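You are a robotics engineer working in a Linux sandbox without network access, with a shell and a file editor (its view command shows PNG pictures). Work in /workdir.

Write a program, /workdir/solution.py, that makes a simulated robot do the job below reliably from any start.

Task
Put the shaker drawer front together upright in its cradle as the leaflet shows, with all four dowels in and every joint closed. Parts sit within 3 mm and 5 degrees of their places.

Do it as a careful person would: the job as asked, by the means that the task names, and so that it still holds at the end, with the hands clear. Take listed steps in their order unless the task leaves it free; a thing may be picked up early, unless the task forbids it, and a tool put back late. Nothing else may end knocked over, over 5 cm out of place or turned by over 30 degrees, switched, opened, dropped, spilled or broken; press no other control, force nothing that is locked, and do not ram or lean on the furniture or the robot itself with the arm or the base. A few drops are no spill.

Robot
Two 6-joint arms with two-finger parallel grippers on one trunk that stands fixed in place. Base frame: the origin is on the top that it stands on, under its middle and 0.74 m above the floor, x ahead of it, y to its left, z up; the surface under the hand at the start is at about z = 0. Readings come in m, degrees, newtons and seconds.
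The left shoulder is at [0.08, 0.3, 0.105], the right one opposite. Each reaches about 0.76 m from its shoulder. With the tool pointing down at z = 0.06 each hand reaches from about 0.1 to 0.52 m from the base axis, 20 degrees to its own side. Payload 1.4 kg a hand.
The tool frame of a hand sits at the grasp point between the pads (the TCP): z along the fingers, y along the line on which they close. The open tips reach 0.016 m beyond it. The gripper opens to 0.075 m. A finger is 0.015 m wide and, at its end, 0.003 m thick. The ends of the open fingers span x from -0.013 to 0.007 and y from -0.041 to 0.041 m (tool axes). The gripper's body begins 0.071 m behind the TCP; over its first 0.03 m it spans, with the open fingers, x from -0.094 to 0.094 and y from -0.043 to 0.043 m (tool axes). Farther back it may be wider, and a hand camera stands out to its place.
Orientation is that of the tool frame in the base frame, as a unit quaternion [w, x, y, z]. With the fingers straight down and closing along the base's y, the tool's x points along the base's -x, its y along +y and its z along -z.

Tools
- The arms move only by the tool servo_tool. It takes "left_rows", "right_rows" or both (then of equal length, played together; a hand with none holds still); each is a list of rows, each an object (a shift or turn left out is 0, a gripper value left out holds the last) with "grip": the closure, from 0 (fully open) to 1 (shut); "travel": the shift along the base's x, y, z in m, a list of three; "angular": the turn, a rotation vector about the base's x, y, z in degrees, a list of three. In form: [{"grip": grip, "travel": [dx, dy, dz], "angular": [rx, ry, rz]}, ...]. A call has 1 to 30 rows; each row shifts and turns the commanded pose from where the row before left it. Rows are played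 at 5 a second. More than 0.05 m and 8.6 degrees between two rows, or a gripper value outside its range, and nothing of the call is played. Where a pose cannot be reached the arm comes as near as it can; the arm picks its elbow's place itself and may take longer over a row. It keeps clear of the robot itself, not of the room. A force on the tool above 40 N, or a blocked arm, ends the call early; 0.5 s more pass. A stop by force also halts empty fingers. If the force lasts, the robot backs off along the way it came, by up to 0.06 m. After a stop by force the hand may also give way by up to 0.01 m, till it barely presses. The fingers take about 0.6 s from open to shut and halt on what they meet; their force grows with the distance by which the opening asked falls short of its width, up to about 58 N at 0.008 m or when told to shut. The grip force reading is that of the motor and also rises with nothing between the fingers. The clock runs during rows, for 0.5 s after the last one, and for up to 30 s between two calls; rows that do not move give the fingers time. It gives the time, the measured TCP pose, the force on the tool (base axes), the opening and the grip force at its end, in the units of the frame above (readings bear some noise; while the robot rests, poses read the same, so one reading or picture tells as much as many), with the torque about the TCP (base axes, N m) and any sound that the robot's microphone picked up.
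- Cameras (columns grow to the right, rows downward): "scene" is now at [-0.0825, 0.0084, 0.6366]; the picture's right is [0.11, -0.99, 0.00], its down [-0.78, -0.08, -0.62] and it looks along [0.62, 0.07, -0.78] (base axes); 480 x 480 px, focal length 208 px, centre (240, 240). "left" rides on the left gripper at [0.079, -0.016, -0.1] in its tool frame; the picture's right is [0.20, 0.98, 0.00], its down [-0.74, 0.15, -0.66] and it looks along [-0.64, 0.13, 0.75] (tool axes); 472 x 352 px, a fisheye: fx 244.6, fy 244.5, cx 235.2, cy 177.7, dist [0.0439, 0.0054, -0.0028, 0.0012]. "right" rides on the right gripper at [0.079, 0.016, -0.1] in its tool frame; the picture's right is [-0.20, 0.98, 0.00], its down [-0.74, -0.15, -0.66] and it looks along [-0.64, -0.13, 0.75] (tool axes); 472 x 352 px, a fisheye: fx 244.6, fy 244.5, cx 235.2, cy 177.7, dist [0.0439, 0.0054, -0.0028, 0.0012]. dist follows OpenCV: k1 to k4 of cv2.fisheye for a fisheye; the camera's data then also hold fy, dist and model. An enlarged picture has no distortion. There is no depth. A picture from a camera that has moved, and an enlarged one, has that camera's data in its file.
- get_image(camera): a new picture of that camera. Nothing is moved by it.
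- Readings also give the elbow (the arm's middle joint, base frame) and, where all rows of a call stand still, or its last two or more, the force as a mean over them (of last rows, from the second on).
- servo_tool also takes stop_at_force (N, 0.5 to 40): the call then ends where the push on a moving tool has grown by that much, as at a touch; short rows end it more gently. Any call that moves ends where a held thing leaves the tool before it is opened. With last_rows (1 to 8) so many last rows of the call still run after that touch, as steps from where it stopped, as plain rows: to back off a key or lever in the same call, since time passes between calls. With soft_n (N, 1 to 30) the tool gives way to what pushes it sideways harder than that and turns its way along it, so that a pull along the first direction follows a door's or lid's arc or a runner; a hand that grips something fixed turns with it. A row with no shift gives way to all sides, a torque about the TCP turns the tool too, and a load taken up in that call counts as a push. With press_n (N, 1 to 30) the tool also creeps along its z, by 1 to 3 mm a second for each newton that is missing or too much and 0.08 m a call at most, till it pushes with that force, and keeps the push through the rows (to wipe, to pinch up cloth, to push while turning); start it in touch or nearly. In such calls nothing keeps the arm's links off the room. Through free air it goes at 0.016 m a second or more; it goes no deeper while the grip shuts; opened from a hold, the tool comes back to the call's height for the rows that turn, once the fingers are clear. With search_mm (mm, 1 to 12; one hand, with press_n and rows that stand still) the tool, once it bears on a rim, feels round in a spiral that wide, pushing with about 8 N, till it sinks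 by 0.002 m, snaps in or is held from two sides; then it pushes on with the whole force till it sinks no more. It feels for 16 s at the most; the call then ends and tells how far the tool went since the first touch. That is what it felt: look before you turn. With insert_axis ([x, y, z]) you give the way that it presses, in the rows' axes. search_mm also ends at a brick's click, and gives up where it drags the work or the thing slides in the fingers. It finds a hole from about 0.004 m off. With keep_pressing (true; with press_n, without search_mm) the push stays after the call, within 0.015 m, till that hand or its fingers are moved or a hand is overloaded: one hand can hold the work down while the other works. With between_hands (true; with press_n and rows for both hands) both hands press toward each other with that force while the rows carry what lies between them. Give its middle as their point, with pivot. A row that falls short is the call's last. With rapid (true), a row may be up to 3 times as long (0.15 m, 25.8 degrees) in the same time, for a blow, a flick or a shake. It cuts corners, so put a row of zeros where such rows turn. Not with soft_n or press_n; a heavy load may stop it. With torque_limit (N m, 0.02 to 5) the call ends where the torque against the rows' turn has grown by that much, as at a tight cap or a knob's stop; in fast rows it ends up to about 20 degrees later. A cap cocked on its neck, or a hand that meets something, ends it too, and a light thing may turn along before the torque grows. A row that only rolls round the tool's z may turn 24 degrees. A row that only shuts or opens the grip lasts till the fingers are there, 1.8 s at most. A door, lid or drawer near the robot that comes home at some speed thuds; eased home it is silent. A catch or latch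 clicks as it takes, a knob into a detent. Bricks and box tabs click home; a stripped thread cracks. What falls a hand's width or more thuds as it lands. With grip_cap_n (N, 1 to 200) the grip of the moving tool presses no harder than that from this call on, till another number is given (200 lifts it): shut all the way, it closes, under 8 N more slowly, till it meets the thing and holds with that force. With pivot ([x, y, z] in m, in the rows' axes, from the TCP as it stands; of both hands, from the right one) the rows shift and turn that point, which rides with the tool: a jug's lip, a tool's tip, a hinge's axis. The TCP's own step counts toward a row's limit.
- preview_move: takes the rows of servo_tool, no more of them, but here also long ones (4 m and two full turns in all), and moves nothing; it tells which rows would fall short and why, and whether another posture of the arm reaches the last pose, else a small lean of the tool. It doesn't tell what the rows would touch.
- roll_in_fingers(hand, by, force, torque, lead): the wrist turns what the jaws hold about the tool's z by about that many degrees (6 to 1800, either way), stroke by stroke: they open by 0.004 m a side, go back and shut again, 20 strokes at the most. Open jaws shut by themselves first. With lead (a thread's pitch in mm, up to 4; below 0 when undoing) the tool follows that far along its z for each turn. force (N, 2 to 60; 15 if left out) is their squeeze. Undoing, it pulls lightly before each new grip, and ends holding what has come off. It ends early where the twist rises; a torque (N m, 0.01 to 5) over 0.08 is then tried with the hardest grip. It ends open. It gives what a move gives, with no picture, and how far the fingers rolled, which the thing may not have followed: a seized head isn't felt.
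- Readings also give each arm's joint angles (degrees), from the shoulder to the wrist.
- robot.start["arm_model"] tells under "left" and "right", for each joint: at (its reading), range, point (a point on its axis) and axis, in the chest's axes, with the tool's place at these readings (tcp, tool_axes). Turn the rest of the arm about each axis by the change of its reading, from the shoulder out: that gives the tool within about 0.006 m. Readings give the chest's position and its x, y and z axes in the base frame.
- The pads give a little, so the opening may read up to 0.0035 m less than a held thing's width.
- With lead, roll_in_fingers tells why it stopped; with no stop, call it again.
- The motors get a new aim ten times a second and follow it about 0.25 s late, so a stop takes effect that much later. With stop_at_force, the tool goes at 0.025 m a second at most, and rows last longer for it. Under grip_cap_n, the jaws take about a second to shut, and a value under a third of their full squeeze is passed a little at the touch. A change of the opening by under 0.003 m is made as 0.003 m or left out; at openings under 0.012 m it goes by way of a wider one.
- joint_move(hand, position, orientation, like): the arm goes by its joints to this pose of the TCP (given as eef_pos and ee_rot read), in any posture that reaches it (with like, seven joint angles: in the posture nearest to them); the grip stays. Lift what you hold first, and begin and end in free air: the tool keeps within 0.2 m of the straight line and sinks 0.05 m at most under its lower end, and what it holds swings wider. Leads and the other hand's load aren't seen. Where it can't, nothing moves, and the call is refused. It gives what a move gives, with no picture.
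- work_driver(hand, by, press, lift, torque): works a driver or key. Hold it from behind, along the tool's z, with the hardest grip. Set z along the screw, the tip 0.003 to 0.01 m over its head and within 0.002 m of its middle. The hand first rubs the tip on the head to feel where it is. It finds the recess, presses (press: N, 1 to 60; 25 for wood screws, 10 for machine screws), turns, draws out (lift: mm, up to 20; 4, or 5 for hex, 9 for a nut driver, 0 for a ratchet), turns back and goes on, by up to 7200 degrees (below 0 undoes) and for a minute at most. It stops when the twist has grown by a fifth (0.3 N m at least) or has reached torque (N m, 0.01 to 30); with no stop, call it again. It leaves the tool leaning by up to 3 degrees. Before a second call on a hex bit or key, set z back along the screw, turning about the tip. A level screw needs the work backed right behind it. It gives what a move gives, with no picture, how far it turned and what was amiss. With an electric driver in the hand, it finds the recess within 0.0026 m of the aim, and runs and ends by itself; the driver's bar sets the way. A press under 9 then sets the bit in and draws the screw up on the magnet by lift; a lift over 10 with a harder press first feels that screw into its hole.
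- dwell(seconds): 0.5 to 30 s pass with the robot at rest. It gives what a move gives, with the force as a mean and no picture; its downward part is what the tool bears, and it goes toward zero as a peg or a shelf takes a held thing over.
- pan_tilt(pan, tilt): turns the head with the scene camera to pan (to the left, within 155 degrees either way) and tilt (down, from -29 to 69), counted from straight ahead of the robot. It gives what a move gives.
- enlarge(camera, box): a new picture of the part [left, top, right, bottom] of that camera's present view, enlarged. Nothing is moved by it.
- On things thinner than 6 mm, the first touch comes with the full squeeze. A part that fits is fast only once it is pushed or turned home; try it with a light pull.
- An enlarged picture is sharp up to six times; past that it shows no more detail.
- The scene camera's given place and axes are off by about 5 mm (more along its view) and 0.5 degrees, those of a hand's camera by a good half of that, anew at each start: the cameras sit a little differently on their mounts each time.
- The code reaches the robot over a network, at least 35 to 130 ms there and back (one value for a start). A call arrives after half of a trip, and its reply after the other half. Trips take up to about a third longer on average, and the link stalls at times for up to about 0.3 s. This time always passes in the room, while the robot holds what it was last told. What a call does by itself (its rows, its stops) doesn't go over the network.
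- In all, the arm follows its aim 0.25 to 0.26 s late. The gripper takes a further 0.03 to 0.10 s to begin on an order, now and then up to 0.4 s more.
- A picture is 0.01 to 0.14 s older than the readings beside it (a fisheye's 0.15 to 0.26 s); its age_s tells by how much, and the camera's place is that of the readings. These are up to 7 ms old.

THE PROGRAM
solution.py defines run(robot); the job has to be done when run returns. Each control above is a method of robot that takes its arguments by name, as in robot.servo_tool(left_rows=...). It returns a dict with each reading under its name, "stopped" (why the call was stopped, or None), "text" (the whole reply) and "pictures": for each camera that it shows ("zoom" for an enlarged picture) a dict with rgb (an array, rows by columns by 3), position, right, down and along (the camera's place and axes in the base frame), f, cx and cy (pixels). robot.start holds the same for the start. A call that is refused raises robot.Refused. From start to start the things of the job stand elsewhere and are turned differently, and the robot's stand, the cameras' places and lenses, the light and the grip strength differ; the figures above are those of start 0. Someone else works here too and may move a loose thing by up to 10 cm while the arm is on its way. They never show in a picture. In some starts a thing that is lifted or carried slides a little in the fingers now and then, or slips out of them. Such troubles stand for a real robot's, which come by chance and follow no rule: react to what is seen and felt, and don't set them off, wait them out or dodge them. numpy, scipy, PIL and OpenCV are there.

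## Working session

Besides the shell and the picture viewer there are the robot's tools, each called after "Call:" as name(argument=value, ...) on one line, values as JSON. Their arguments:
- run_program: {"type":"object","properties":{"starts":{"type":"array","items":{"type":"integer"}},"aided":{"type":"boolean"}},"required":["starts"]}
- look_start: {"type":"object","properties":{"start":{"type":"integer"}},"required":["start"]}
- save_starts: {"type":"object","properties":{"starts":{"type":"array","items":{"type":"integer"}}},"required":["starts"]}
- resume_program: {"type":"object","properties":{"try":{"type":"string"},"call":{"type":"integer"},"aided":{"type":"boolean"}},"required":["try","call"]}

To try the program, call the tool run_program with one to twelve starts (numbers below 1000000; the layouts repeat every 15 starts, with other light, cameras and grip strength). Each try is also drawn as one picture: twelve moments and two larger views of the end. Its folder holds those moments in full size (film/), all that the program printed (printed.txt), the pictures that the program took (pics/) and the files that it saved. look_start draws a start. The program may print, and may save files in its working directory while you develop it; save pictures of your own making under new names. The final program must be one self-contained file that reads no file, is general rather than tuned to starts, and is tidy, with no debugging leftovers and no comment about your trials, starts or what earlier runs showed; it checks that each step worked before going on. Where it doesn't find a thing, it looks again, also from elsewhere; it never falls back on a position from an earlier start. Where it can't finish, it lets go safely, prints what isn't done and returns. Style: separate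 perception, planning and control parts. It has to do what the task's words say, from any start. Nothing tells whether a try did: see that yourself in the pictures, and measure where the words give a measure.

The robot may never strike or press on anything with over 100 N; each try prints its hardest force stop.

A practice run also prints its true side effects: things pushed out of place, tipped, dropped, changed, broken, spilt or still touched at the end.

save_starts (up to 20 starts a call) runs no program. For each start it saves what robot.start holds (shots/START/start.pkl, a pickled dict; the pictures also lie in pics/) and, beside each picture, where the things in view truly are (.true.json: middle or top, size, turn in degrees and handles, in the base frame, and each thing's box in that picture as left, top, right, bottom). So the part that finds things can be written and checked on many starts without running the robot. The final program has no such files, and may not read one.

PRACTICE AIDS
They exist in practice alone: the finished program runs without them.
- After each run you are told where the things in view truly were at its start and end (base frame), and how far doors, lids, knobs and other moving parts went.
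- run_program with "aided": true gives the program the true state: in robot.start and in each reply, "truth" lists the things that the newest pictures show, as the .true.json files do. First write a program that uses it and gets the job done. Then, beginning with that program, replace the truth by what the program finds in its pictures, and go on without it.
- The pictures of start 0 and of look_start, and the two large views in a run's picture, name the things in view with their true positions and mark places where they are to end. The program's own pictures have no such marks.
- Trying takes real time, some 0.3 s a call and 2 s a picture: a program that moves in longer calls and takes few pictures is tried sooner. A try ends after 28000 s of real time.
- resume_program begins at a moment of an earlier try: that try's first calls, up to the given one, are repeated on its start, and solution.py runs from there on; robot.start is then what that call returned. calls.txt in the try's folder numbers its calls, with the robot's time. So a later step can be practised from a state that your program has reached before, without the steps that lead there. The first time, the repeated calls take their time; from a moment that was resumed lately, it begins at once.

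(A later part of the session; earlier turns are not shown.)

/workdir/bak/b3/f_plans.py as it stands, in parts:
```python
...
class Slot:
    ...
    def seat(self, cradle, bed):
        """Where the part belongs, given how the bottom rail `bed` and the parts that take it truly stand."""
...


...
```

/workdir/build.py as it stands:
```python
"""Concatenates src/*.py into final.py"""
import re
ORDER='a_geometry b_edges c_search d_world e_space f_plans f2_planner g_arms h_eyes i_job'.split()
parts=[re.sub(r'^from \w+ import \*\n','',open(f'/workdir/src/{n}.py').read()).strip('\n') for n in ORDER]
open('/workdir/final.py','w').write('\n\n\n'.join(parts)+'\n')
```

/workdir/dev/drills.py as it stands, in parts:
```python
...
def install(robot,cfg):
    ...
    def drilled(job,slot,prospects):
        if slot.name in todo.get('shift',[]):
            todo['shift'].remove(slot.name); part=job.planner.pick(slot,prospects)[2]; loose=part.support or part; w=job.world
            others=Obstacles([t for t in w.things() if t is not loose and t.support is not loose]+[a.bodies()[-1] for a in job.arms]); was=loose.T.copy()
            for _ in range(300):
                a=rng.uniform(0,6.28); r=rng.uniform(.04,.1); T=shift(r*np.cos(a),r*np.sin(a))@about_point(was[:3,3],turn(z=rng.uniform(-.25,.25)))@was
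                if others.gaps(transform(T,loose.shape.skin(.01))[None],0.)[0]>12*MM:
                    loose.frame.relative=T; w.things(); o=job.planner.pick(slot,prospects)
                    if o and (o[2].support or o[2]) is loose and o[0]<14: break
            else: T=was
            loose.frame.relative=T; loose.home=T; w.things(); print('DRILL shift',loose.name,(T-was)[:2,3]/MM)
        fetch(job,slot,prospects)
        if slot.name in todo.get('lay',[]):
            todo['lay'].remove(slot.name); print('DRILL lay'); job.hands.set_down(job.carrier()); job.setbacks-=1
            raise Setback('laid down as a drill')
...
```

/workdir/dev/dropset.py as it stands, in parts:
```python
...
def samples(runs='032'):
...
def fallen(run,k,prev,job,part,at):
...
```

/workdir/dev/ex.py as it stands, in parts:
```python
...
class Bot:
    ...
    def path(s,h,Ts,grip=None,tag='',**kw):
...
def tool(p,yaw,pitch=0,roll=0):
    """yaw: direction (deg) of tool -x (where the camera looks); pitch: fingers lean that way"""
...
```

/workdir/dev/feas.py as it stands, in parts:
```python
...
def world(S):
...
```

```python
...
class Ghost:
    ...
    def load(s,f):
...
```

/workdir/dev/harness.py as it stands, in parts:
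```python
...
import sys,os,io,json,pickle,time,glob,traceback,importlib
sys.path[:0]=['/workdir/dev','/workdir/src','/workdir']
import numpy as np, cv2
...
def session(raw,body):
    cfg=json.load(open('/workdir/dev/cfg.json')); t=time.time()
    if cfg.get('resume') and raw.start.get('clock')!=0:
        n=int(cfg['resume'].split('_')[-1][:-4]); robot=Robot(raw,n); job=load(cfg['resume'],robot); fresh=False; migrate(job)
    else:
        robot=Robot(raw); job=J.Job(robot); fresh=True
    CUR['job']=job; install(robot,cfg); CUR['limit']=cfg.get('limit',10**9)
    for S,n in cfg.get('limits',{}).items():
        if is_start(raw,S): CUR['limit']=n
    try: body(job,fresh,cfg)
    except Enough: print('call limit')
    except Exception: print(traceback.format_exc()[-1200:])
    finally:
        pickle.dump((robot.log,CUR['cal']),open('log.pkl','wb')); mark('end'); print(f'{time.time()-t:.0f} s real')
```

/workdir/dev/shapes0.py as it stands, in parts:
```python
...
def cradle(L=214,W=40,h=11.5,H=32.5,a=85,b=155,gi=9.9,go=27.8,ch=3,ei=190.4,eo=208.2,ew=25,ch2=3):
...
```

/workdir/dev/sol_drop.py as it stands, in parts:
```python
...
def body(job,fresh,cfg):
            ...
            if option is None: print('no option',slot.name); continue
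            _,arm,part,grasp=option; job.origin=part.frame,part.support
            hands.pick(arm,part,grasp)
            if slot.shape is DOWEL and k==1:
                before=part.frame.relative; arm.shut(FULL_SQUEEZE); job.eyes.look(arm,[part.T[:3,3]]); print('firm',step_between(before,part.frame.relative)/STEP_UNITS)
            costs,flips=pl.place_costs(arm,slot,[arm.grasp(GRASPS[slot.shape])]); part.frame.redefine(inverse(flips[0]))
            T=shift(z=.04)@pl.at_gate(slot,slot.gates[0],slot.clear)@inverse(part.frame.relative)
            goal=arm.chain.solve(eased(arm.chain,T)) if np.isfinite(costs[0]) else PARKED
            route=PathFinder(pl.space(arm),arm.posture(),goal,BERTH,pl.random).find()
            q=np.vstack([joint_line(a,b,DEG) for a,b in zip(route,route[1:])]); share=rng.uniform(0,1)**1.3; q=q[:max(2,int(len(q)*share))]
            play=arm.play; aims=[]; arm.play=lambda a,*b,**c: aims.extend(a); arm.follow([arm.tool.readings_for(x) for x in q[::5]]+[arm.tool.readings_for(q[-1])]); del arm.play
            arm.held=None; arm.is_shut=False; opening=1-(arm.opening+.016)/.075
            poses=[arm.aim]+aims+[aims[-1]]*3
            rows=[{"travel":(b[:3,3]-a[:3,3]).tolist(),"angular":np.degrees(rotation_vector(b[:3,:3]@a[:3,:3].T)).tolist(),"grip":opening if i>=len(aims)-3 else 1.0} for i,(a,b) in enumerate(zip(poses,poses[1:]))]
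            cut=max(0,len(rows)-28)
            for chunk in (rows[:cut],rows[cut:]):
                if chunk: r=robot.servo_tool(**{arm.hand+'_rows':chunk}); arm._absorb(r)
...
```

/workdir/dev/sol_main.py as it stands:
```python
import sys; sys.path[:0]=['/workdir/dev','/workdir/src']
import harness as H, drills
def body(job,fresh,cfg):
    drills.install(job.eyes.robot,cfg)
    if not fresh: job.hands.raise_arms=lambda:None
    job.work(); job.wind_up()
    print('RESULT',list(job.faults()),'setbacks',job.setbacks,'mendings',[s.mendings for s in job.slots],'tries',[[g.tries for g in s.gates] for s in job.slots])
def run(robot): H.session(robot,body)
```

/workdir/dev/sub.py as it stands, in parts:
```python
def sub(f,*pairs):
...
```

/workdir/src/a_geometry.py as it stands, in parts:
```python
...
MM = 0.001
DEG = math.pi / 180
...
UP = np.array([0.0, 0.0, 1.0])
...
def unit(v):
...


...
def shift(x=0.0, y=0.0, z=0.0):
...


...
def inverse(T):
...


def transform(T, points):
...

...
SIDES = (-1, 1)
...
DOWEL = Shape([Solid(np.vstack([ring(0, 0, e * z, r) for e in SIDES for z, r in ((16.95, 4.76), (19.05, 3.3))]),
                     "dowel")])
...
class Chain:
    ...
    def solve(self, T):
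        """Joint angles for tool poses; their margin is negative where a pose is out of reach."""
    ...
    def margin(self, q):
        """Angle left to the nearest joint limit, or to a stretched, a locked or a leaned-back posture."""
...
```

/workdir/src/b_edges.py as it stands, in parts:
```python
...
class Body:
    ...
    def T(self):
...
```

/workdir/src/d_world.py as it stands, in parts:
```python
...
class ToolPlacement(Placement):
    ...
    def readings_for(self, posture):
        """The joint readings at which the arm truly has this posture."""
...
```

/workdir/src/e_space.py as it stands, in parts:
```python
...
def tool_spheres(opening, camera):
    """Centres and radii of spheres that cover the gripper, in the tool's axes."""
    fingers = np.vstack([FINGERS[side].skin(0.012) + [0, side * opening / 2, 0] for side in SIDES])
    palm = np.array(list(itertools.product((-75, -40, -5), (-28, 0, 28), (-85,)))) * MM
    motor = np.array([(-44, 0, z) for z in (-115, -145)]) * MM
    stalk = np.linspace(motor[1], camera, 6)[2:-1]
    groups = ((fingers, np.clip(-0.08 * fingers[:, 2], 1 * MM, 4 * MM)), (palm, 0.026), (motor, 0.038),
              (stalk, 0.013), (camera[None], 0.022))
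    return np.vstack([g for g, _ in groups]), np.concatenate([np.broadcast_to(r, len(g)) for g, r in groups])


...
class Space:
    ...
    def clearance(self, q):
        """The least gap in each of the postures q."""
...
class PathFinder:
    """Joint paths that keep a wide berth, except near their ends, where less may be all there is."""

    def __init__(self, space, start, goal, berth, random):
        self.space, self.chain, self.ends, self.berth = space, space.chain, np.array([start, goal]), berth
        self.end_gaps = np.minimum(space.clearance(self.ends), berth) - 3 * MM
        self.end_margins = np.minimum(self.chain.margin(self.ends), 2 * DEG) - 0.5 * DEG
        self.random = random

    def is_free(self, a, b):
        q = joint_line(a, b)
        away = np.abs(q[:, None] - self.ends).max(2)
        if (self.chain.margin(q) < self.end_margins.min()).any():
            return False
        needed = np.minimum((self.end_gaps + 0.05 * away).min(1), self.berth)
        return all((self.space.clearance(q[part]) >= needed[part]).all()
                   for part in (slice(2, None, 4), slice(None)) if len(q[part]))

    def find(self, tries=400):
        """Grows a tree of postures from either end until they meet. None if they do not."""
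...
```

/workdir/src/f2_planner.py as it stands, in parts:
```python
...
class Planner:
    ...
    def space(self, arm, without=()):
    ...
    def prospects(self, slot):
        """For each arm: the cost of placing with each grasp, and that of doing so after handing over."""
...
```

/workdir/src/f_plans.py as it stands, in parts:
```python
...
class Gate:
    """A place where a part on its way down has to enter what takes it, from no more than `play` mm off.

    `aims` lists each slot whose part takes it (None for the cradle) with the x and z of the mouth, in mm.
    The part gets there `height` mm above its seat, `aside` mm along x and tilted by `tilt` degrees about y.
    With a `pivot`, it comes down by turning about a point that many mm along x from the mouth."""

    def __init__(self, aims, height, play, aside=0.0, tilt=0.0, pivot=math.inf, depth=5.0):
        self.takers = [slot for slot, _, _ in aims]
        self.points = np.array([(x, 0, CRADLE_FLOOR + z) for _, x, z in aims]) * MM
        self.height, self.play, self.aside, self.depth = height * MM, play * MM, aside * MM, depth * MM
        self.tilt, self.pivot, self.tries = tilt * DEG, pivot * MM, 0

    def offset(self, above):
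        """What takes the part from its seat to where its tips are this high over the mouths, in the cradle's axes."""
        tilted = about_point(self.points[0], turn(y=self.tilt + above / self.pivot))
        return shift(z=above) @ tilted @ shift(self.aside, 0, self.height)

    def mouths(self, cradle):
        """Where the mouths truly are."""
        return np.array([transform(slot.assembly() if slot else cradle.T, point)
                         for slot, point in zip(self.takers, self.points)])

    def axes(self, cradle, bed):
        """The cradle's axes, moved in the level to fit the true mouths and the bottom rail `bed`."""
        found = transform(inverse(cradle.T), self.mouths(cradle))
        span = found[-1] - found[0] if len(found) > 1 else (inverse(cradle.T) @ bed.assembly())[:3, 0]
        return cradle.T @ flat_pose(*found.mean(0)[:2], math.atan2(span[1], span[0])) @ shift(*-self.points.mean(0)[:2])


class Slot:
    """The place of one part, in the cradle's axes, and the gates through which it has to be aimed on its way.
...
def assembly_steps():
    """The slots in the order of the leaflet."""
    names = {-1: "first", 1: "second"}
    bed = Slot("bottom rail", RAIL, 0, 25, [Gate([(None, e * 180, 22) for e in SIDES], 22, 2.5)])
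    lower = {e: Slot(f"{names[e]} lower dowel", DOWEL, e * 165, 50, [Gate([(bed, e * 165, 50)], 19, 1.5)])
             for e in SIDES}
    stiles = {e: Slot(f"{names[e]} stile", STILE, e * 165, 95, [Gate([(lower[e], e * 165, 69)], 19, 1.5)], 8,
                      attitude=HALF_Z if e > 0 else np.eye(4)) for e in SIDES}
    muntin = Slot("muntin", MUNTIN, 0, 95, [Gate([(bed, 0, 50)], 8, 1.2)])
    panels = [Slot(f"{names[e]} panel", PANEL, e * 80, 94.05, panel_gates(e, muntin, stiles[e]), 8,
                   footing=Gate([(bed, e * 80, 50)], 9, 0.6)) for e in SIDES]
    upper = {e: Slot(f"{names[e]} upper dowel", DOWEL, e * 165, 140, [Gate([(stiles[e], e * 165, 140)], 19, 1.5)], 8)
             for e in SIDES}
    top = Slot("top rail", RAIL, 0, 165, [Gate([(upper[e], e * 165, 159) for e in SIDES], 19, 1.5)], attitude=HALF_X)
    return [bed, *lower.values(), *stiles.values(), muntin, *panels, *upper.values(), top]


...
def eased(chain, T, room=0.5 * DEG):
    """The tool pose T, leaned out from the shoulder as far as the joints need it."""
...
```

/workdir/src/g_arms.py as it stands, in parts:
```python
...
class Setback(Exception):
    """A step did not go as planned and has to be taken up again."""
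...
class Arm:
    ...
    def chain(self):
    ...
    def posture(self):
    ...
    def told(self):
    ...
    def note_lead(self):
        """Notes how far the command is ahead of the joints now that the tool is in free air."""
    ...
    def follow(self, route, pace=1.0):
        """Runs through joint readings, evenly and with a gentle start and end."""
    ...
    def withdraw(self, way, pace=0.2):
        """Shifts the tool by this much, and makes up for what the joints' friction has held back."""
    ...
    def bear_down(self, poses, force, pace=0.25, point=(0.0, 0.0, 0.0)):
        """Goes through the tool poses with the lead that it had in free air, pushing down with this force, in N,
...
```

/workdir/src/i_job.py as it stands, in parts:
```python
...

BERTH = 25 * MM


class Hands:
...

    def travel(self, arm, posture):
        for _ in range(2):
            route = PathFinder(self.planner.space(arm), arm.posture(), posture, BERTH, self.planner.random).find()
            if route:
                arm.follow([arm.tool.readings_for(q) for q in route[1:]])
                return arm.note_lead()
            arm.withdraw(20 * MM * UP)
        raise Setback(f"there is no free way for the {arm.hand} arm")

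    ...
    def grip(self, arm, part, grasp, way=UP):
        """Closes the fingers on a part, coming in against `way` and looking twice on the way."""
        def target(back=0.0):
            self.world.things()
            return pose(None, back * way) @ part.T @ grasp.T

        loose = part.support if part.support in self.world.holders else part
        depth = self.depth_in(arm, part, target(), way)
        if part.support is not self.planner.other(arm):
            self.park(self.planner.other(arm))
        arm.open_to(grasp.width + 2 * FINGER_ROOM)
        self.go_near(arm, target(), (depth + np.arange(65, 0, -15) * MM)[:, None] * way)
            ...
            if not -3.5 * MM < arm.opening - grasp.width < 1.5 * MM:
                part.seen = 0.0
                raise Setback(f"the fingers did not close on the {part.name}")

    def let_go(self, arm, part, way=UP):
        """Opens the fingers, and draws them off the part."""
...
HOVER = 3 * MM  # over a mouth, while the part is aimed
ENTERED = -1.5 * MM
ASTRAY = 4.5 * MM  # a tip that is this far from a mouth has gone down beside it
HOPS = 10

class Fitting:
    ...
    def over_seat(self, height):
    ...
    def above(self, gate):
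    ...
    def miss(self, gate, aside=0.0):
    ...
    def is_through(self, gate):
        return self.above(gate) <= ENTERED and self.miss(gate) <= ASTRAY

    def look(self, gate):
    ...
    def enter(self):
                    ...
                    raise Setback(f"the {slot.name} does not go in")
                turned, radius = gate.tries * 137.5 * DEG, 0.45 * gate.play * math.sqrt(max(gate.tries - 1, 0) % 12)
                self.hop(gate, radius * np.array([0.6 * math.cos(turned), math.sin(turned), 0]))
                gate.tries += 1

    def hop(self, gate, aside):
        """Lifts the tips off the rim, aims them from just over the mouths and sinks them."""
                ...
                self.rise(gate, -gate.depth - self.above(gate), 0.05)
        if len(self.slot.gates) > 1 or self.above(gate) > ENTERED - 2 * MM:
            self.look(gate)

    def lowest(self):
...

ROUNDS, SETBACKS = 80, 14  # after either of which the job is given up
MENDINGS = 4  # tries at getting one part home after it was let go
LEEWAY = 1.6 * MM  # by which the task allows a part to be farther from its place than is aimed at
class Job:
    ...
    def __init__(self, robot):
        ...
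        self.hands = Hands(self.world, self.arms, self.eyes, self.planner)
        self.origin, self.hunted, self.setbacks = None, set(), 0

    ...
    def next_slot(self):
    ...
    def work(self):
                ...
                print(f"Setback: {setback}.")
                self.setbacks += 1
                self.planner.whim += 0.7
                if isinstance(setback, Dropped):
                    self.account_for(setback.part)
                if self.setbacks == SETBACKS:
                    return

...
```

```bash
cd /workdir && cat dev/hops.py; ls b5; ls runs | awk -F_ '{print $1}' | uniq -c | tail -16; cat dev/lint.py | head -40; df -h /workdir | tail -1
```

```text
import re,glob,sys,numpy as np
def nums(s): return [float(x) for x in re.findall(r'-?\d+\.?\d*(?:e-?\d+)?',s)]
kind=sys.argv[1]
for f in sorted(glob.glob('/workdir/runs/*/printed.txt')):
    run=f.split('/')[-2]
    if not int(sys.argv[2])<=int(run[:3])<=int(sys.argv[3]): continue
    cur=None; out=''
    for l in list(open(f))+['Fitting end']:
        if l.startswith(('Fitting','The ')):
            if cur and kind in cur and 'hop' in out: print(run[:3],run[9:],cur,out.replace('hop',''))
            cur=l.strip()[12:-1]; out=''
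        elif l.startswith('=='): p=l.split(); out+=('L' if ' left ' in l else 'R')+p[-2]+' '
        elif 'hand over' in l: out+='HO '
        elif l.startswith('hop'): out+=' hop|'+l.split()[1]+' '; 
        elif l.startswith('down'):
            v=nums(l); out+=f'd({v[0]:.1f},{v[1]:.1f},{v[2]:.1f} F{v[-1]:.0f})'
        elif l.startswith('look') and out.endswith((')','N')):
            v=nums(l); out+=f'L[{v[0]:.1f},{v[1]:.1f},{v[2]:.1f}]'
        elif l.startswith('push') and out.count('N')<3 and 'left' not in out: out+=f' {nums(l)[0]:.0f}N'
        elif l.startswith('left'): out+=' left'
__pycache__
a_geometry.py
b_edges.py
c_search.py
d_world.py
e_space.py
f2_planner.py
f_plans.py
g_arms.py
h_eyes.py
i_job.py
      1 019
      1 020
      6 021
      8 022
      8 023
      6 024
      6 025
      6 027
      6 028
      1 029
      1 030
      1 031
      6 032
      6 033
      6 034
      2 036
"""unused names, long lines and comments in final.py"""
import ast,collections,re,io,tokenize
s=open('/workdir/final.py').read(); t=ast.parse(s)
uses=collections.Counter()
for n in ast.walk(t):
    if isinstance(n,ast.Name) and isinstance(n.ctx,ast.Load): uses[n.id]+=1
    if isinstance(n,ast.Attribute) and isinstance(n.ctx,ast.Load): uses[n.attr]+=1
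for n in ast.walk(t):
    if isinstance(n,(ast.FunctionDef,ast.ClassDef)) and not uses[n.name] and not n.name.startswith('__'): print('unused def',n.name,n.lineno)
    if isinstance(n,ast.Attribute) and isinstance(n.ctx,ast.Store) and not uses[n.attr]: print('unused attr',n.attr,n.lineno)
    if isinstance(n,(ast.Import,ast.ImportFrom)):
        for a in n.names:
            if not uses[a.asname or a.name]: print('unused import',a.name)
    if isinstance(n,ast.FunctionDef):
        loads={m.id for m in ast.walk(n) if isinstance(m,ast.Name) and isinstance(m.ctx,ast.Load)}
        for m in ast.walk(n):
            if isinstance(m,ast.Name) and isinstance(m.ctx,ast.Store) and m.id not in loads and m.id!='_': print('unused local',m.id,m.lineno)
        for a in n.args.args:
            if a.arg not in loads and a.arg!='self': print('unused arg',a.arg,n.name)
top=collections.Counter()
for n in t.body:
    if isinstance(n,ast.Assign):
        for m in ast.walk(n):
            if isinstance(m,ast.Name) and isinstance(m.ctx,ast.Store) and m.id.isupper():
                top[m.id]+=1
                if not uses[m.id]: print('unused const',m.id)
    if isinstance(n,(ast.FunctionDef,ast.ClassDef)): top[n.name]+=1
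print('twice',[k for k,v in top.items() if v>1])
for i,l in enumerate(s.split('\n'),1):
    if len(l)>120: print('long',i,len(l),l.strip()[:70])
print(len(s.split('\n')),'lines')
/dev/vda        252G   20G   62G  25% /
```

```bash
cd /workdir && python dev/hops.py panel 22 36 | grep -E '\|0 .*\|0 |\|1 .*\|1 ' | cut -c1-420 | head -40; echo; python dev/hops.py panel 22 36 | wc -l;  python dev/hops.py dowel 22 36 | grep -E '\|0 .*\|0 ' | cut -c1-300 | head -20;  python dev/hops.py dowel 22 36 | wc -l
```

```text
024 33 second panel R130 HO  |0 d(-0.6,-0.6,-7.9 F0)L[-0.9,-0.8,-7.7] |1 d(0.6,-1.4,3.0 F-2)d(2.6,-2.0,1.3 F-2)L[1.5,0.1,0.8] |0  |0 d(-0.4,-0.6,-12.3 F0)L[-0.4,0.1,-12.6] |1 d(0.6,-0.7,-3.2 F-1)d(1.3,-1.0,-4.8 F-2)L[0.3,0.3,-4.5] left
025 54 second panel R125  |0  |0 d(0.7,-1.4,-5.9 F2)d(0.2,-1.1,-8.0 F0)L[0.6,-0.5,-7.9] |1 d(0.5,-0.3,-3.5 F0)d(-0.1,0.3,-5.7 F1)L[-0.2,0.6,-5.5] left
027 56 first panel R130  |0 d(-4.2,1.2,0.1 F4)L[-0.6,1.5,-3.0] |1  |1 d(-2.3,2.6,1.2 F3)L[-0.5,3.2,0.5] |1  |1 d(-1.7,-0.4,2.7 F-3)L[-0.5,1.7,3.0] |1  |1 d(-1.2,0.8,-3.4 F-2)d(-1.3,0.4,-4.6 F0)L[-0.3,0.5,-5.5] 3NL[1.6,0.4,-9.5] left

35
024 40 first lower dowel L145  |0 d(-0.1,1.7,-0.3 F3)d(0.3,1.8,-0.5 F8)L[0.2,1.9,0.1] |0 d(0.7,0.6,-1.2 F1)d(0.7,0.2,-5.2 F1) 13NL[-0.3,0.1,-18.7] 19NL[-0.2,-0.1,-20.9] left
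027 67 second lower dowel R165  |0 d(1.0,2.0,-0.5 F3)d(1.0,2.5,-0.6 F7)L[0.9,2.6,-0.5] |0 d(0.3,-0.1,-3.4 F0)d(-0.1,-0.4,-5.1 F1) 13NL[-0.2,0.0,-12.3] 19NL[-0.1,0.0,-21.1] left
74
```

```bash
cd /workdir && python dev/hops.py "upper dowel" 25 36 | cut -c1-200 | head -40; for k in stile muntin rail; do python dev/hops.py $k 22 36 | grep -E '\|0 .*\|0 ' | cut -c1-300 | head -8; done
```

```text
025 45 first upper dowel L130  |0 d(0.1,-0.2,-4.8 F1) 13NL[-0.1,0.6,-13.0] 19NL[-0.1,0.6,-13.0] left
025 45 second upper dowel R155  |0 d(-0.2,0.4,-2.1 F3)d(0.1,0.7,-2.3 F4)L[-0.4,0.2,-2.2] 13NL[-0.1,-0.3,-17.9] 19NL[0.1,-0.4,-18.3] left
025 48 first upper dowel R155  |0 d(0.7,0.7,-2.1 F2)d(0.2,1.3,-2.6 F5)L[-0.3,0.4,-2.6] 13NL[-0.7,0.2,-14.6] 19NL[-0.5,-0.1,-16.7] 26NL[-0.9,0.1,-18.4] left
025 48 second upper dowel R145  |0 d(0.6,1.3,-1.3 F3)d(1.2,3.1,-1.8 F6)L[0.1,0.8,-1.9] 13NL[1.0,3.5,-12.0] 19NL[0.9,1.7,-15.6] 26NL[1.1,2.5,-16.1] left
025 49 first upper dowel L135  |0 d(-0.7,1.6,-2.1 F2)d(-0.4,2.6,-2.1 F4)L[-0.1,1.1,-2.8] 13NL[-0.1,-0.1,-17.2] 19NL[-0.4,-0.1,-20.2] left
025 49 second upper dowel R150  |0 d(-0.0,0.9,-1.8 F4)d(-0.5,2.1,-2.2 F4)L[-0.1,0.7,-2.6] 13NL[-0.2,-0.2,-13.4] 19NL[-0.1,-0.3,-15.7] 26NL[-0.1,-0.3,-16.1] left
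025 51 first upper dowel L145  |0 d(-0.5,0.2,-5.1 F1) 13NL[-0.8,-0.4,-16.6] 19NL[-1.1,-0.6,-16.9] left
025 51 second upper dowel R150  |0 d(0.2,0.5,-2.2 F3)d(-0.0,0.9,-2.8 F3)L[-0.1,0.1,-2.6] 13NL[0.2,-0.2,-15.1] 19NL[0.0,-0.2,-15.5] left
025 52 first upper dowel R150  |0 d(-0.6,0.2,-1.9 F2)d(-0.7,0.8,-2.1 F3)L[-0.5,0.2,-2.2] 13NL[-0.3,-0.2,-18.6] left
025 52 second upper dowel R150  |0 d(0.3,1.4,-2.1 F3)d(0.6,2.5,-2.2 F4)L[-0.8,0.3,-1.9] 13NL[-1.2,-0.3,-15.0] 19NL[-1.2,-0.2,-15.5] left
025 54 first upper dowel L135  |0 d(1.0,1.9,-2.0 F3)d(1.0,0.6,-6.7 F2) 13NL[-0.7,-0.4,-16.1] 19NL[-1.0,-0.5,-16.7] 26NL[-3.6,-2.2,-18.0] left
025 54 second upper dowel R155  |0 d(-0.4,0.2,-1.2 F2)d(-0.6,0.9,-1.6 F4)L[-0.2,0.7,-1.7] 13NL[0.1,-0.6,-16.0] 19NL[0.1,-0.6,-16.3] left
027 56 first upper dowel R125  |0 d(0.2,0.2,-1.8 F-0)d(-0.4,0.5,-2.0 F1)L[-0.7,0.7,-2.5] 13NL[-2.8,1.1,-11.9] 19NL[-1.2,0.3,-17.3] 26NL[-3.0,1.1,-18.0] left
027 56 second upper dowel HO  |0 d(0.8,0.6,-4.7 F2) 13NL[0.2,-0.4,-17.7] 19NL[0.2,-0.4,-18.0] left
027 57 first upper dowel L135  |0 d(-0.1,0.9,-3.5 F1)d(-0.5,0.1,-6.5 F1) 13NL[-0.5,-0.5,-20.6] left
027 57 second upper dowel R150  |0 d(-0.5,-0.5,-2.1 F3)d(-0.5,0.0,-2.4 F4)L[-0.0,-0.2,-2.3] 13NL[0.0,-0.1,-15.2] 19NL[0.2,-0.1,-15.6] left
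027 58 first upper dowel L145  |0 d(-0.2,-0.6,-5.1 F0) 13NL[-0.7,0.2,-15.5] 19NL[-0.7,0.3,-15.7] left
027 58 second upper dowel L90 HO  |0 d(0.5,0.3,-1.5 F2)d(-0.2,1.0,-2.2 F4)L[-0.1,0.2,-2.3] 13NL[-0.6,-0.1,-15.7] 19NL[-0.4,-0.2,-19.0] 26NL[-0.5,-0.3,-19.4] left
027 59 first upper dowel L120  |0 d(-0.6,2.0,-2.1 F2)d(-0.6,2.5,-2.3 F4)L[-0.1,1.1,-2.5] 13NL[-0.9,-0.3,-16.9] 19NL[-0.8,-0.4,-17.6] 26NL[-0.9,-0.3,-17.7] left
027 59 second upper dowel R150  |0 d(-0.2,-0.5,-2.3 F2)d(-0.3,0.8,-2.0 F4)L[0.1,-0.1,-2.3] 13NL[-0.3,0.2,-15.2] 19NL[-0.1,-0.1,-18.0] 26NL[-0.0,-0.1,-18.2] left
027 60 first upper dowel L125  |0 d(-1.1,-0.4,-3.4 F1)d(-0.4,-0.6,-5.2 F1) 13NL[4.9,3.3,-14.8] 19NL[0.4,0.5,-14.6] left
027 60 second upper dowel R150  |0 d(-0.9,0.1,-1.9 F3)d(-1.2,1.3,-1.9 F4)L[-0.5,0.5,-2.2] 13NL[0.4,-0.4,-17.5] 19NL[0.7,-0.6,-17.9] left
027 67 first upper dowel R150  |0 d(-0.1,-0.2,-3.5 F2)d(-0.1,-0.6,-5.6 F2) 13NL[0.7,-0.7,-18.5] left
027 67 second upper dowel R145  |0 d(0.1,1.2,-1.9 F4)d(-0.2,2.3,-2.1 F5)L[-0.3,0.7,-2.2] 13NL[0.1,-0.0,-14.8] 19NL[-0.2,0.0,-17.0] 26NL[-0.3,0.1,-17.1] left
024 32 first stile L160  |0 d(0.2,1.8,0.1 F5)d(0.3,2.0,0.1 F7)L[0.5,2.3,0.4] |0 d(-0.1,0.1,-4.4 F-0) 3NL[-0.2,-0.5,-16.8] left
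027 60 first stile L150  |0 d(0.8,2.6,0.6 F2)L[0.7,2.5,0.6] |0 d(-0.2,0.1,-1.9 F1)d(-0.3,0.2,-5.7 F-0) 3NL[-0.2,-1.0,-16.6] left
024 37 muntin R125  |0 d(0.9,1.4,-1.0 F1)d(-0.0,2.7,-2.8 F1)L[-1.1,4.4,-1.0] |0 d(0.5,2.6,0.9 F2)L[0.8,2.7,0.9] |0 d(-1.7,2.5,0.9 F2)L[-0.9,2.6,1.0] |0 d(-0.5,2.8,-2.4 F0)d(-0.7,2.7,-4.8 F1) 3NL[-0.4,3.2,-6.2] 7NL[-0.4,3.2,-6.2] left
024 40 muntin L160  |0 d(-2.0,-1.6,-0.3 F5)d(-2.1,-1.3,-0.5 F6)L[-2.5,-1.4,-0.1] |0 d(0.1,-0.2,-5.3 F1) 3NL[-0.5,-0.3,-8.2] left
024 33 top rail R30  |0 d(2.8,0.4,-3.1 F1)d(3.4,0.7,-6.4 F2)L[3.7,0.7,-7.2] |0 d(0.1,-0.2,-5.1 F-1) 3NL[1.4,0.4,-12.6] 7NL[1.5,1.3,-12.9] 12NL[0.7,0.9,-14.6] left
```

```bash
cd /workdir && cat > dev/t.py <<'EOF'
from dropset import *
for run,k,prev in samples():
    job,part,at,pics=H.load(f'{run}/drop_{k}.pkl')
    try: t=fallen(run,k,prev,job,part,at)
    except Exception as e: print(run[-8:],k,part.name,'not in view'); continue
    c=np.array(t['centre']); loc=transform(inverse(job.world.cradle.T),c)
    print(run[-8:],k,part.name,'from',(at[:3,3]*1000).round(),'to',(c*1000).round(),'tilt',t['tilt'],'cradle',(loc*1000).round(),{k:v for k,v in t.items() if k not in ('name','centre','tilt','box','size')} if k==0 else '')
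EOF
PYTHONPATH=dev:$PYTHONPATH python dev/t.py; grep -h -i "slipped" runs/*/printed.txt | sort | uniq -c; grep -l -i "slipped" runs/*/printed.txt
```

```text
start103 0 dowel from [345. 187. 168.] to [346. 105.  17.] tilt 90 cradle [-43.  10.  17.] {'yaw': -177.0, 'foot_top_z': [0.012, 0.022]}
start103 1 dowel from [ 269. -173.   74.] to [ 225. -202.   24.] tilt 90 cradle [ 264. -112.   24.] 
start103 2 dowel from [ 334. -141.  117.] to [ 327. -170.    5.] tilt 90 cradle [232. -10.   5.] 
start103 3 dowel from [ 334. -130.  205.] to [ 367. -251.    5.] tilt 90 cradle [313.  30.   4.] 
start103 4 muntin from [464. 246. 205.] to [451. 273.  30.] tilt 100 cradle [-210.  116.   30.] 
start103 5 stile from [473. 428. 123.] to [417. 465.  21.] tilt 105 cradle [-402.   83.   21.] 
start103 6 stile from [445. 339. 344.] to [415. 182.  25.] tilt 90 cradle [-120.   80.   25.] 
start103 7 panel from [414. -72. 300.] to [374. -64.  45.] tilt 105 cradle [126.  38.  45.] 
start103 9 rail from [302. -38. 170.] to [263. -74.  40.] tilt 176 cradle [136. -74.  40.] 
2_start5 0 dowel from [424. -48. 150.] to [ 494. -126.    5.] tilt 90 cradle [187. 118.   4.] {'yaw': -39.0, 'foot_top_z': [-0.002, 0.011]}
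2_start5 1 dowel from [ 330. -279.   59.] to [ 320. -295.   32.] tilt 37 cradle [357. -53.  31.] 
2_start5 2 dowel from [ 456. -258.  192.] to [ 409. -223.    5.] tilt 90 cradle [284.  35.   4.] 
2_start5 3 dowel from [ 375. -265.  113.] to [ 382. -325.    5.] tilt 90 cradle [387.   8.   4.] 
2_start5 4 muntin from [435. 161. 177.] to [468. 115.  10.] tilt 90 cradle [-54.  91.  10.] 
2_start5 5 stile from [492. 558.  96.] to [400. 569.  10.] tilt 90 cradle [-507.   19.   11.] 
2_start5 6 stile from [483.  66. 179.] to [505. 104.  47.] tilt 31 cradle [-43. 128.  47.] 
2_start5 7 panel from [ 487. -187.  131.] to [ 474. -252.   78.] tilt 0 cradle [313.  99.  77.] 
2_start5 9 rail from [ 304. -117.  130.] to [ 270. -152.   25.] tilt 180 cradle [ 215. -106.   25.] 
2_start6 0 dowel from [401.  71. 160.] to [436.  -6.   5.] tilt 90 cradle [72. 56.  5.] {'yaw': -132.0, 'foot_top_z': [0.0, 0.01]}
2_start6 1 dowel from [ 371. -125.  115.] to [ 371. -203.    5.] tilt 90 cradle [268. -11.   5.] 
2_start6 2 dowel from [ 314. -254.   53.] to [ 301. -258.   32.] tilt 36 cradle [322. -82.  32.] 
2_start6 3 dowel from [ 344. -278.   81.] to [ 316. -303.   32.] tilt 20 cradle [367. -68.  32.] 
2_start6 4 muntin from [436. 162. 179.] to [428. 209.  40.] tilt 57 cradle [-144.   50.   40.] 
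2_start6 5 stile from [514. 408. 193.] to [649. 483.  10.] tilt 90 cradle [-415.  275.   11.] 
2_start6 6 stile from [461. 392.  96.] to [402. 437.  19.] tilt 103 cradle [-372.   27.   20.] 
2_start6 7 panel from [ 497. -275.  227.] to [ 535. -287.   28.] tilt 90 cradle [354. 151.  28.] 
2_start6 8 panel from [ 600. -307.  108.] to [ 595. -317.   60.] tilt 3 cradle [385. 211.  60.] 
2_start6 9 rail from [351. -96. 160.] to [ 329. -144.   33.] tilt 114 cradle [208. -53.  33.] 
2_start9 0 dowel from [ 355. -178.  141.] to [ 299. -175.    5.] tilt 90 cradle [237. -88.   5.] {'yaw': 67.0, 'foot_top_z': [-0.002, 0.012]}
2_start9 1 dowel from [ 366. -194.   97.] to [ 346. -224.   19.] tilt 0 cradle [286. -41.  19.] 
2_start9 2 dowel from [442. -85. 232.] to [ 612. -111.    5.] tilt 90 cradle [174. 226.   5.] 
2_start9 3 dowel from [ 403. -180.  187.] to [ 348. -202.    5.] tilt 90 cradle [264. -39.   5.] 
2_start9 4 muntin from [430. 217. 180.] to [427. 182.  22.] tilt 90 cradle [-120.   42.   22.] 
2_start9 5 stile from [380. 513. 102.] to [375. 510.  64.] tilt 0 cradle [-448.   -9.   64.] 
2_start9 6 stile from [418. -63. 178.] to [418. -28.  42.] tilt 39 cradle [90. 32. 42.] 
2_start9 7 panel from [ 413. -271.  172.] to [ 331. -269.   22.] tilt 90 cradle [331. -56.  22.] 
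2_start9 8 panel from [ 500. -192.  144.] to [ 494. -245.   70.] tilt 9 cradle [307. 107.  70.] 
2_start9 9 rail from [205. -96.  67.] to [ 178. -102.   25.] tilt 180 cradle [ 163. -208.   25.] 
      1 Setback: a dowel slipped out of the fingers.
      1 Setback: a muntin slipped out of the fingers.
      1 Setback: a panel slipped out of the fingers.
      1 Setback: a rail slipped out of the fingers.
      1 Setback: a stile slipped out of the fingers.
      1 g_arms.Dropped: a rail slipped out of the fingers
runs/025_start52/printed.txt
runs/028_start103/printed.txt
runs/032_start1/printed.txt
runs/034_start112/printed.txt
runs/034_start113/printed.txt
runs/036_start116/printed.txt
```

```bash
cd /workdir && cat > /tmp/p.py <<'EOF'
import sys; sys.path.insert(0,'dev')
from sub import sub
sub('src/f_plans.py',
('''    With a `pivot`, it comes down by turning about a point that many mm along x from the mouth."""

    def __init__(self, aims, height, play, aside=0.0, tilt=0.0, pivot=math.inf, depth=5.0):''',
'''    With a `pivot`, it comes down by turning about a point that many mm along x from the mouth.
    It is sunk `depth` mm into the mouth to tell that it has entered."""

    def __init__(self, aims, height, play, aside=0.0, tilt=0.0, pivot=math.inf, depth=5.5):'''),
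('''[Gate([(bed, e * 165, 50)], 19, 1.5)])
             for e in SIDES}''','''[Gate([(bed, e * 165, 50)], 19, 1.5, depth=7)])
             for e in SIDES}'''),
('''    upper = {e: Slot(f"{names[e]} upper dowel", DOWEL, e * 165, 140, [Gate([(stiles[e], e * 165, 140)], 19, 1.5)], 8)
             for e in SIDES}''','''    upper = {e: Slot(f"{names[e]} upper dowel", DOWEL, e * 165, 140,
                     [Gate([(stiles[e], e * 165, 140)], 19, 1.5, depth=7)], 8) for e in SIDES}'''))
sub('src/e_space.py',
('(camera[None], 0.022))','(camera[None], 0.026))'),
('''    """Joint paths that keep a wide berth, except near their ends, where less may be all there is."""

    def __init__(self, space, start, goal, berth, random):
        self.space, self.chain, self.ends, self.berth = space, space.chain, np.array([start, goal]), berth
''','''    """Joint paths that keep a wide berth, except near their ends, where less may be all there is.

    From there, the gap has to grow by `flare` for each radian."""

    def __init__(self, space, start, goal, berth, flare, random):
        self.space, self.chain, self.ends = space, space.chain, np.array([start, goal])
        self.berth, self.flare = berth, flare
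'''),
('(self.end_gaps + 0.05 * away)','(self.end_gaps + self.flare * away)'))
sub('src/i_job.py',
('''BERTH = 25 * MM
''','''BERTH = 25 * MM
ROUTE_RULES = ((36 * MM, 0.12), (BERTH, 0.05))  # berth and flare of a path: what is wished for, and what will do
'''),
('''    def travel(self, arm, posture):
        for _ in range(2):
            route = PathFinder(self.planner.space(arm), arm.posture(), posture, BERTH, self.planner.random).find()
            if route:
                arm.follow([arm.tool.readings_for(q) for q in route[1:]])
                return arm.note_lead()
            arm.withdraw(20 * MM * UP)
''','''    def rise_clear(self, arm):
        """Lifts the tool straight out of a cramped place, as far as that gives it more room."""
        lifts = np.arange(0, 110, 10) * MM
        postures = arm.chain.solve(np.array([eased(arm.chain, shift(z=lift) @ arm.T) for lift in lifts]))
        gaps = np.minimum(self.planner.space(arm).clearance(postures), BERTH)
        is_open = np.minimum.accumulate((gaps > min(gaps[0], 12 * MM) - 2 * MM) & (arm.chain.margin(postures) > 0))
        best = np.argmax(gaps * is_open)
        if is_open[best] and gaps[best] > gaps[0] + 5 * MM:
            arm.withdraw(lifts[best] * UP, 0.3)

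    def travel(self, arm, posture):
        self.rise_clear(arm)
        for _ in range(2):
            for rule in ROUTE_RULES:
                route = PathFinder(self.planner.space(arm), arm.posture(), posture, *rule, self.planner.random).find()
                if route:
                    arm.follow([arm.tool.readings_for(q) for q in route[1:]])
                    return arm.note_lead()
            arm.withdraw(20 * MM * UP)
'''),
('''                part.seen = 0.0
                raise Setback(f"the fingers did not close on the {part.name}")''',
'''                part.seen = 0.0
                if arm.opening < 2 * MM and part.support is self.world.cradle:
                    part.frame = part.support = None
                raise Setback(f"the fingers did not close on the {part.name}")'''),
('''ENTERED = -1.5 * MM
''','''SHORTFALL = 2.3 * MM  # by which a tip that has entered a mouth may seem to stay above the depth aimed at
'''),
('HOPS = 10','HOPS = 8'),
('''        return self.above(gate) <= ENTERED and self.miss(gate) <= ASTRAY
''','''        return self.above(gate) <= SHORTFALL - gate.depth and self.miss(gate) <= ASTRAY
'''),
('''                turned, radius = gate.tries * 137.5 * DEG, 0.45 * gate.play * math.sqrt(max(gate.tries - 1, 0) % 12)
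                self.hop(gate, radius * np.array([0.6 * math.cos(turned), math.sin(turned), 0]))
                gate.tries += 1
''','''                self.hop(gate, self.next_aim(gate))
                gate.tries += 1

    def next_aim(self, gate):
        """How far aside to aim: round a spiral and, every other time, by what the last touch has told.

        A tip that stands on the rim and seems lower than that is nearer to the hand's camera than it seems."""
        turned, radius = gate.tries * 137.5 * DEG, 0.45 * gate.play * math.sqrt(max(gate.tries - 1, 0) % 12)
        aside, cradle = radius * np.array([0.6 * math.cos(turned), math.sin(turned), 0]), self.world.cradle
        if gate.tries % 2 and -4 * MM < self.above(gate) < -1 * MM:
            sight = unit(gate.mouths(cradle).mean(0) - self.arm.camera.T[:3, 3]) @ cradle.T[:3, :3]
            aside[:2] += sight[:2] * self.above(gate) / min(sight[2], -0.7)
        return aside
'''),
('''        if len(self.slot.gates) > 1 or self.above(gate) > ENTERED - 2 * MM:
            self.look(gate)
''','''        if len(self.slot.gates) > 1 or self.above(gate) > 1.3 * MM - gate.depth:
            self.look(gate)
        if self.slot.shape is DOWEL and not self.is_through(gate) and self.above(gate) < -1 * MM:
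            if self.miss(gate, aside) < ASTRAY:
                arm.bear_down([self.over_seat(0.0)], self.slot.seat.pushes[min(gate.tries // 3, 2)])
                self.look(gate)
'''),
('''ROUNDS, SETBACKS = 80, 14  # after either of which the job is given up
''','''ROUNDS, SETBACKS, REPEATS = 80, 14, 5  # after this many rounds, setbacks or setbacks of one kind, the job is given up
'''),
('self.origin, self.hunted, self.setbacks = None, set(), 0','self.origin, self.hunted, self.setbacks = None, set(), collections.Counter()'),
('                self.setbacks += 1\n','                self.setbacks[str(setback)] += 1\n'),
('                if self.setbacks == SETBACKS:\n','                if sum(self.setbacks.values()) == SETBACKS or self.setbacks[str(setback)] == REPEATS:\n'))
sub('dev/drills.py',('; job.setbacks-=1',''))
sub('dev/sol_drop.py',('goal,BERTH,pl.random','goal,BERTH,.05,pl.random'))
EOF
python /tmp/p.py; python build.py; python dev/lint.py; sed -n 1,60p dev/feas6.py; ls -t dev/feas*.py; python --version
```

```text
twice []
2749 lines
import os; os.environ['OMP_NUM_THREADS']='1'; os.environ['OPENBLAS_NUM_THREADS']='1'
import harness as H, sys, time
from i_job import *
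from feas3 import put, th
from feas4 import G,nm
for S in sys.argv[1:]:
    job=H.migrate(H.load(f'jobs/{S}.pkl')); w=job.world; w.things(); P=job.planner
    if S==sys.argv[1]:
        ch=job.arms[1].tool.nominal; print(np.degrees(ch.low),np.degrees(ch.high),ch.lengths*1000,ch.tool*1000,ch.base*1000)
    print('L',S,'cradle',w.cradle.T[:2,3]*1000,round(heading(w.cradle.T)/DEG))
    for slot in job.slots[:6]: put(job,slot,next(p for p in w.parts if p.shape is slot.shape and p.slot is None))
    for k in (6,7):
      slot=job.slots[k]; e=2*k-13; mu,st=job.slots[5],job.slots[k-3]
      variants={'muntin first':panel_gates(e,mu,st),'stile first':[Gate([(st,e*149,140)],99,0.6,aside=-e*1.5,tilt=e*7.5),Gate([(mu,e*11,140)],99,0.6,tilt=e*3.0)],'level':[Gate([(mu,e*11,140)],99,0.6)]*2}
      for name,gates in variants.items():
        way=[P.at_gate(slot,gates[0],0.008),P.at_gate(slot,gates[1],0)]
        for arm in job.arms:
            cam=arm.camera.relative[:3,3]; ob=P.obstacles(arm,(),False); s=''
            for low in (0,0.03,0.045,0.06,0.075,0.09):
                c,fl=reach_costs(arm.chain,cam,ob,PANEL,[shift(z=low)@P.seat(slot)]+way,G)
                if np.isfinite(c).any():
                    b=c.argmin(); q=arm.chain.solve(np.array([shift(z=low)@P.seat(slot)]+way)@fl[b]@G[b].T)
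                    s+=f' | {low*1000:.0f}: {c[b]:.1f}{nm(G[b])} m{np.degrees(arm.chain.margin(q).min()):.0f}'
            if s: print('  ',slot.name[:3],name,arm.hand[0],s,flush=True)
      put(job,slot,next(p for p in w.parts if p.shape is slot.shape and p.slot is None))
dev/feas5.py
dev/feas3.py
dev/feas6.py
dev/feas4.py
dev/feas.py
dev/feas2.py
Python 3.13.15
```

```bash
cd /workdir && ls runs | grep -E '^02[2-7]' | tr '\n' ' '; cat > dev/t.py <<'EOF'
import os; os.environ['OMP_NUM_THREADS']='1'; os.environ['OPENBLAS_NUM_THREADS']='1'
import harness as H, glob, sys, time
from i_job import *
import e_space, f_plans, f2_planner, g_arms
orig=e_space.tool_spheres
def with_r(r):
    def f(o,c):
        a,b=orig(o,c); b=b.copy(); b[-1]=r; return a,b
    for m in (e_space,f_plans,f2_planner,g_arms): m.tool_spheres=f
seen=set()
for run in sorted(glob.glob('/workdir/runs/02[457]_*'),reverse=True):
    L=int(run.split('start')[1])%15
    if L in seen: continue
    seen.add(L); out=f'L{L} '; done=set()
    for f in sorted(glob.glob(run+'/state_*.pkl'),key=lambda f:int(f.split('_')[-1][:-4])):
        job=H.load(f); slot=job.next_slot()
        if slot is None or slot.name in done or job.world.table is None or job.slots.index(slot)<3: continue
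        done.add(slot.name); cs=[]
        for r in (.022,.026):
            with_r(r)
            try: p=job.planner.prospects(slot); cs.append(min(p[a][0].min() for a in p))
            except Exception as e: cs.append(np.nan)
        out+=f' {slot.name[0]}{slot.name.split()[-1][:2]} {cs[0]:.1f}'+(f'>{cs[1]:.1f}' if cs[1]>cs[0]+.05 else '')
    print(out,flush=True)
EOF
time PYTHONPATH=dev:$PYTHONPATH python dev/t.py
```

```text
022_start0 022_start1 022_start2 022_start3 022_start4 022_start5 022_start6 022_start7 023_start10 023_start11 023_start12 023_start13 023_start14 023_start3 023_start8 023_start9 024_start31 024_start32 024_start33 024_start37 024_start38 024_start40 025_start45 025_start48 025_start49 025_start51 025_start52 025_start54 027_start56 027_start57 027_start58 027_start59 027_start60 027_start67 L7  fst 0.1 sst 0.0 mmu 0.0 fpa 5.6 spa 12.3>15.4 fdo 1.1 sdo 1.5 tra 4.6
L0  fst 0.0 sst 0.1 mmu 0.1 fpa 1.9 spa 2.5>2.9 fdo 1.7 sdo 1.2 tra 3.5
L14  fst 0.0 sst 0.1 mmu 0.1 fpa 1.9 spa 1.7>2.7 fdo 1.6 sdo 1.2 tra 3.6
L13  fst 0.0 sst 0.1 mmu 0.1 fpa 1.3 spa 0.9>1.2 fdo 1.7 sdo 1.2 tra 1.8
L12  fst 0.0 sst 0.1 mmu 0.1 fpa 2.0 spa 2.7>3.1 fdo 1.7 sdo 1.2 tra 3.6
L11  fst 0.0 sst 0.1 mmu 0.1 fpa 1.8 spa 2.3>3.0 fdo 1.7 sdo 1.1 tra 3.4
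L9  fst 0.0 sst 0.1 mmu 0.1 fpa 1.7 spa 2.2>2.8 fdo 1.7 sdo 1.2 tra 3.4
L6  fst 0.0 sst 0.1 mmu 0.1 fpa 1.7 spa 2.5>2.9 fdo 1.6 sdo 1.2 tra 3.5
L4  fst 0.0 sst 0.1 mmu 0.1 fpa 1.9 spa 3.0 fdo 1.7 sdo 1.3 tra 3.6
L3  fst 0.1 sst 0.0 mmu 0.0 fpa 2.6 spa 9.3>9.5 fdo 1.0 sdo 1.4 tra 3.6
L10  fst 0.0 sst 0.1 mmu 0.1 fpa 1.9 spa 2.5>3.0 fdo 1.7 sdo 1.2 tra 3.6
L8  fst 0.0 sst 0.1 mmu 0.2 fpa 1.9 spa 2.5>2.6 fdo 1.6 sdo 1.2 tra 3.6
L2  fst 0.0 sst 0.1 mmu 0.1 fpa 1.1 spa 1.7>2.1 fdo 1.7 sdo 1.1 tra 2.8
L1  fst 0.0 sst 0.1 mmu 0.1 fpa 1.9 spa 2.6 fdo 1.7 sdo 1.2 tra 3.5
real	1m9.058s
user	1m5.325s
sys	0m3.196s
```

```bash
cd /workdir && sed -i 's/(camera\[None\], 0.026))/(camera[None], 0.022))/' src/e_space.py && python - <<'EOF'
import sys; sys.path.insert(0,'dev')
from sub import sub
sub('dev/harness.py',("sys.path[:0]=['/workdir/dev','/workdir/src','/workdir']","HERE=os.path.dirname(os.path.abspath(__file__)); sys.path[:0]=[HERE,os.path.dirname(HERE)+'/src','/workdir']"),
("cfg=json.load(open('/workdir/dev/cfg.json'))","cfg=json.load(open(HERE+'/cfg.json'))"))
sub('dev/sol_main.py',("'setbacks',job.setbacks,","'setbacks',dict(job.setbacks),"))
EOF
cat > snap.sh <<'EOF'
#!/bin/bash
# snap.sh NAME [entry]: freezes src and dev, and points solution.py at the copy
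set -e; d=/workdir/snap/$1; rm -rf $d; mkdir -p $d/dev $d/src
cp /workdir/src/*.py $d/src/; cp /workdir/dev/*.py /workdir/dev/cfg.json $d/dev/
sed "s#'/workdir/dev','/workdir/src'#'$d/dev','$d/src'#" /workdir/dev/${2:-sol_main.py} > /workdir/solution.py
EOF
chmod +x snap.sh; grep -n "workdir" dev/viz.py dev/drills.py; echo '{"verbose":1,"limit":1700}' > dev/cfg.json; rm -rf b5; ./snap.sh s37; cat solution.py; python build.py; python dev/lint.py
```

```text
dev/drills.py:8:        s=pickle.load(open(f'/workdir/shots/{S}/start.pkl','rb'))
import sys; sys.path[:0]=['/workdir/snap/s37/dev','/workdir/snap/s37/src']
import harness as H, drills
def body(job,fresh,cfg):
    drills.install(job.eyes.robot,cfg)
    if not fresh: job.hands.raise_arms=lambda:None
    job.work(); job.wind_up()
    print('RESULT',list(job.faults()),'setbacks',dict(job.setbacks),'mendings',[s.mendings for s in job.slots],'tries',[[g.tries for g in s.gates] for s in job.slots])
def run(robot): H.session(robot,body)
twice []
2749 lines
```

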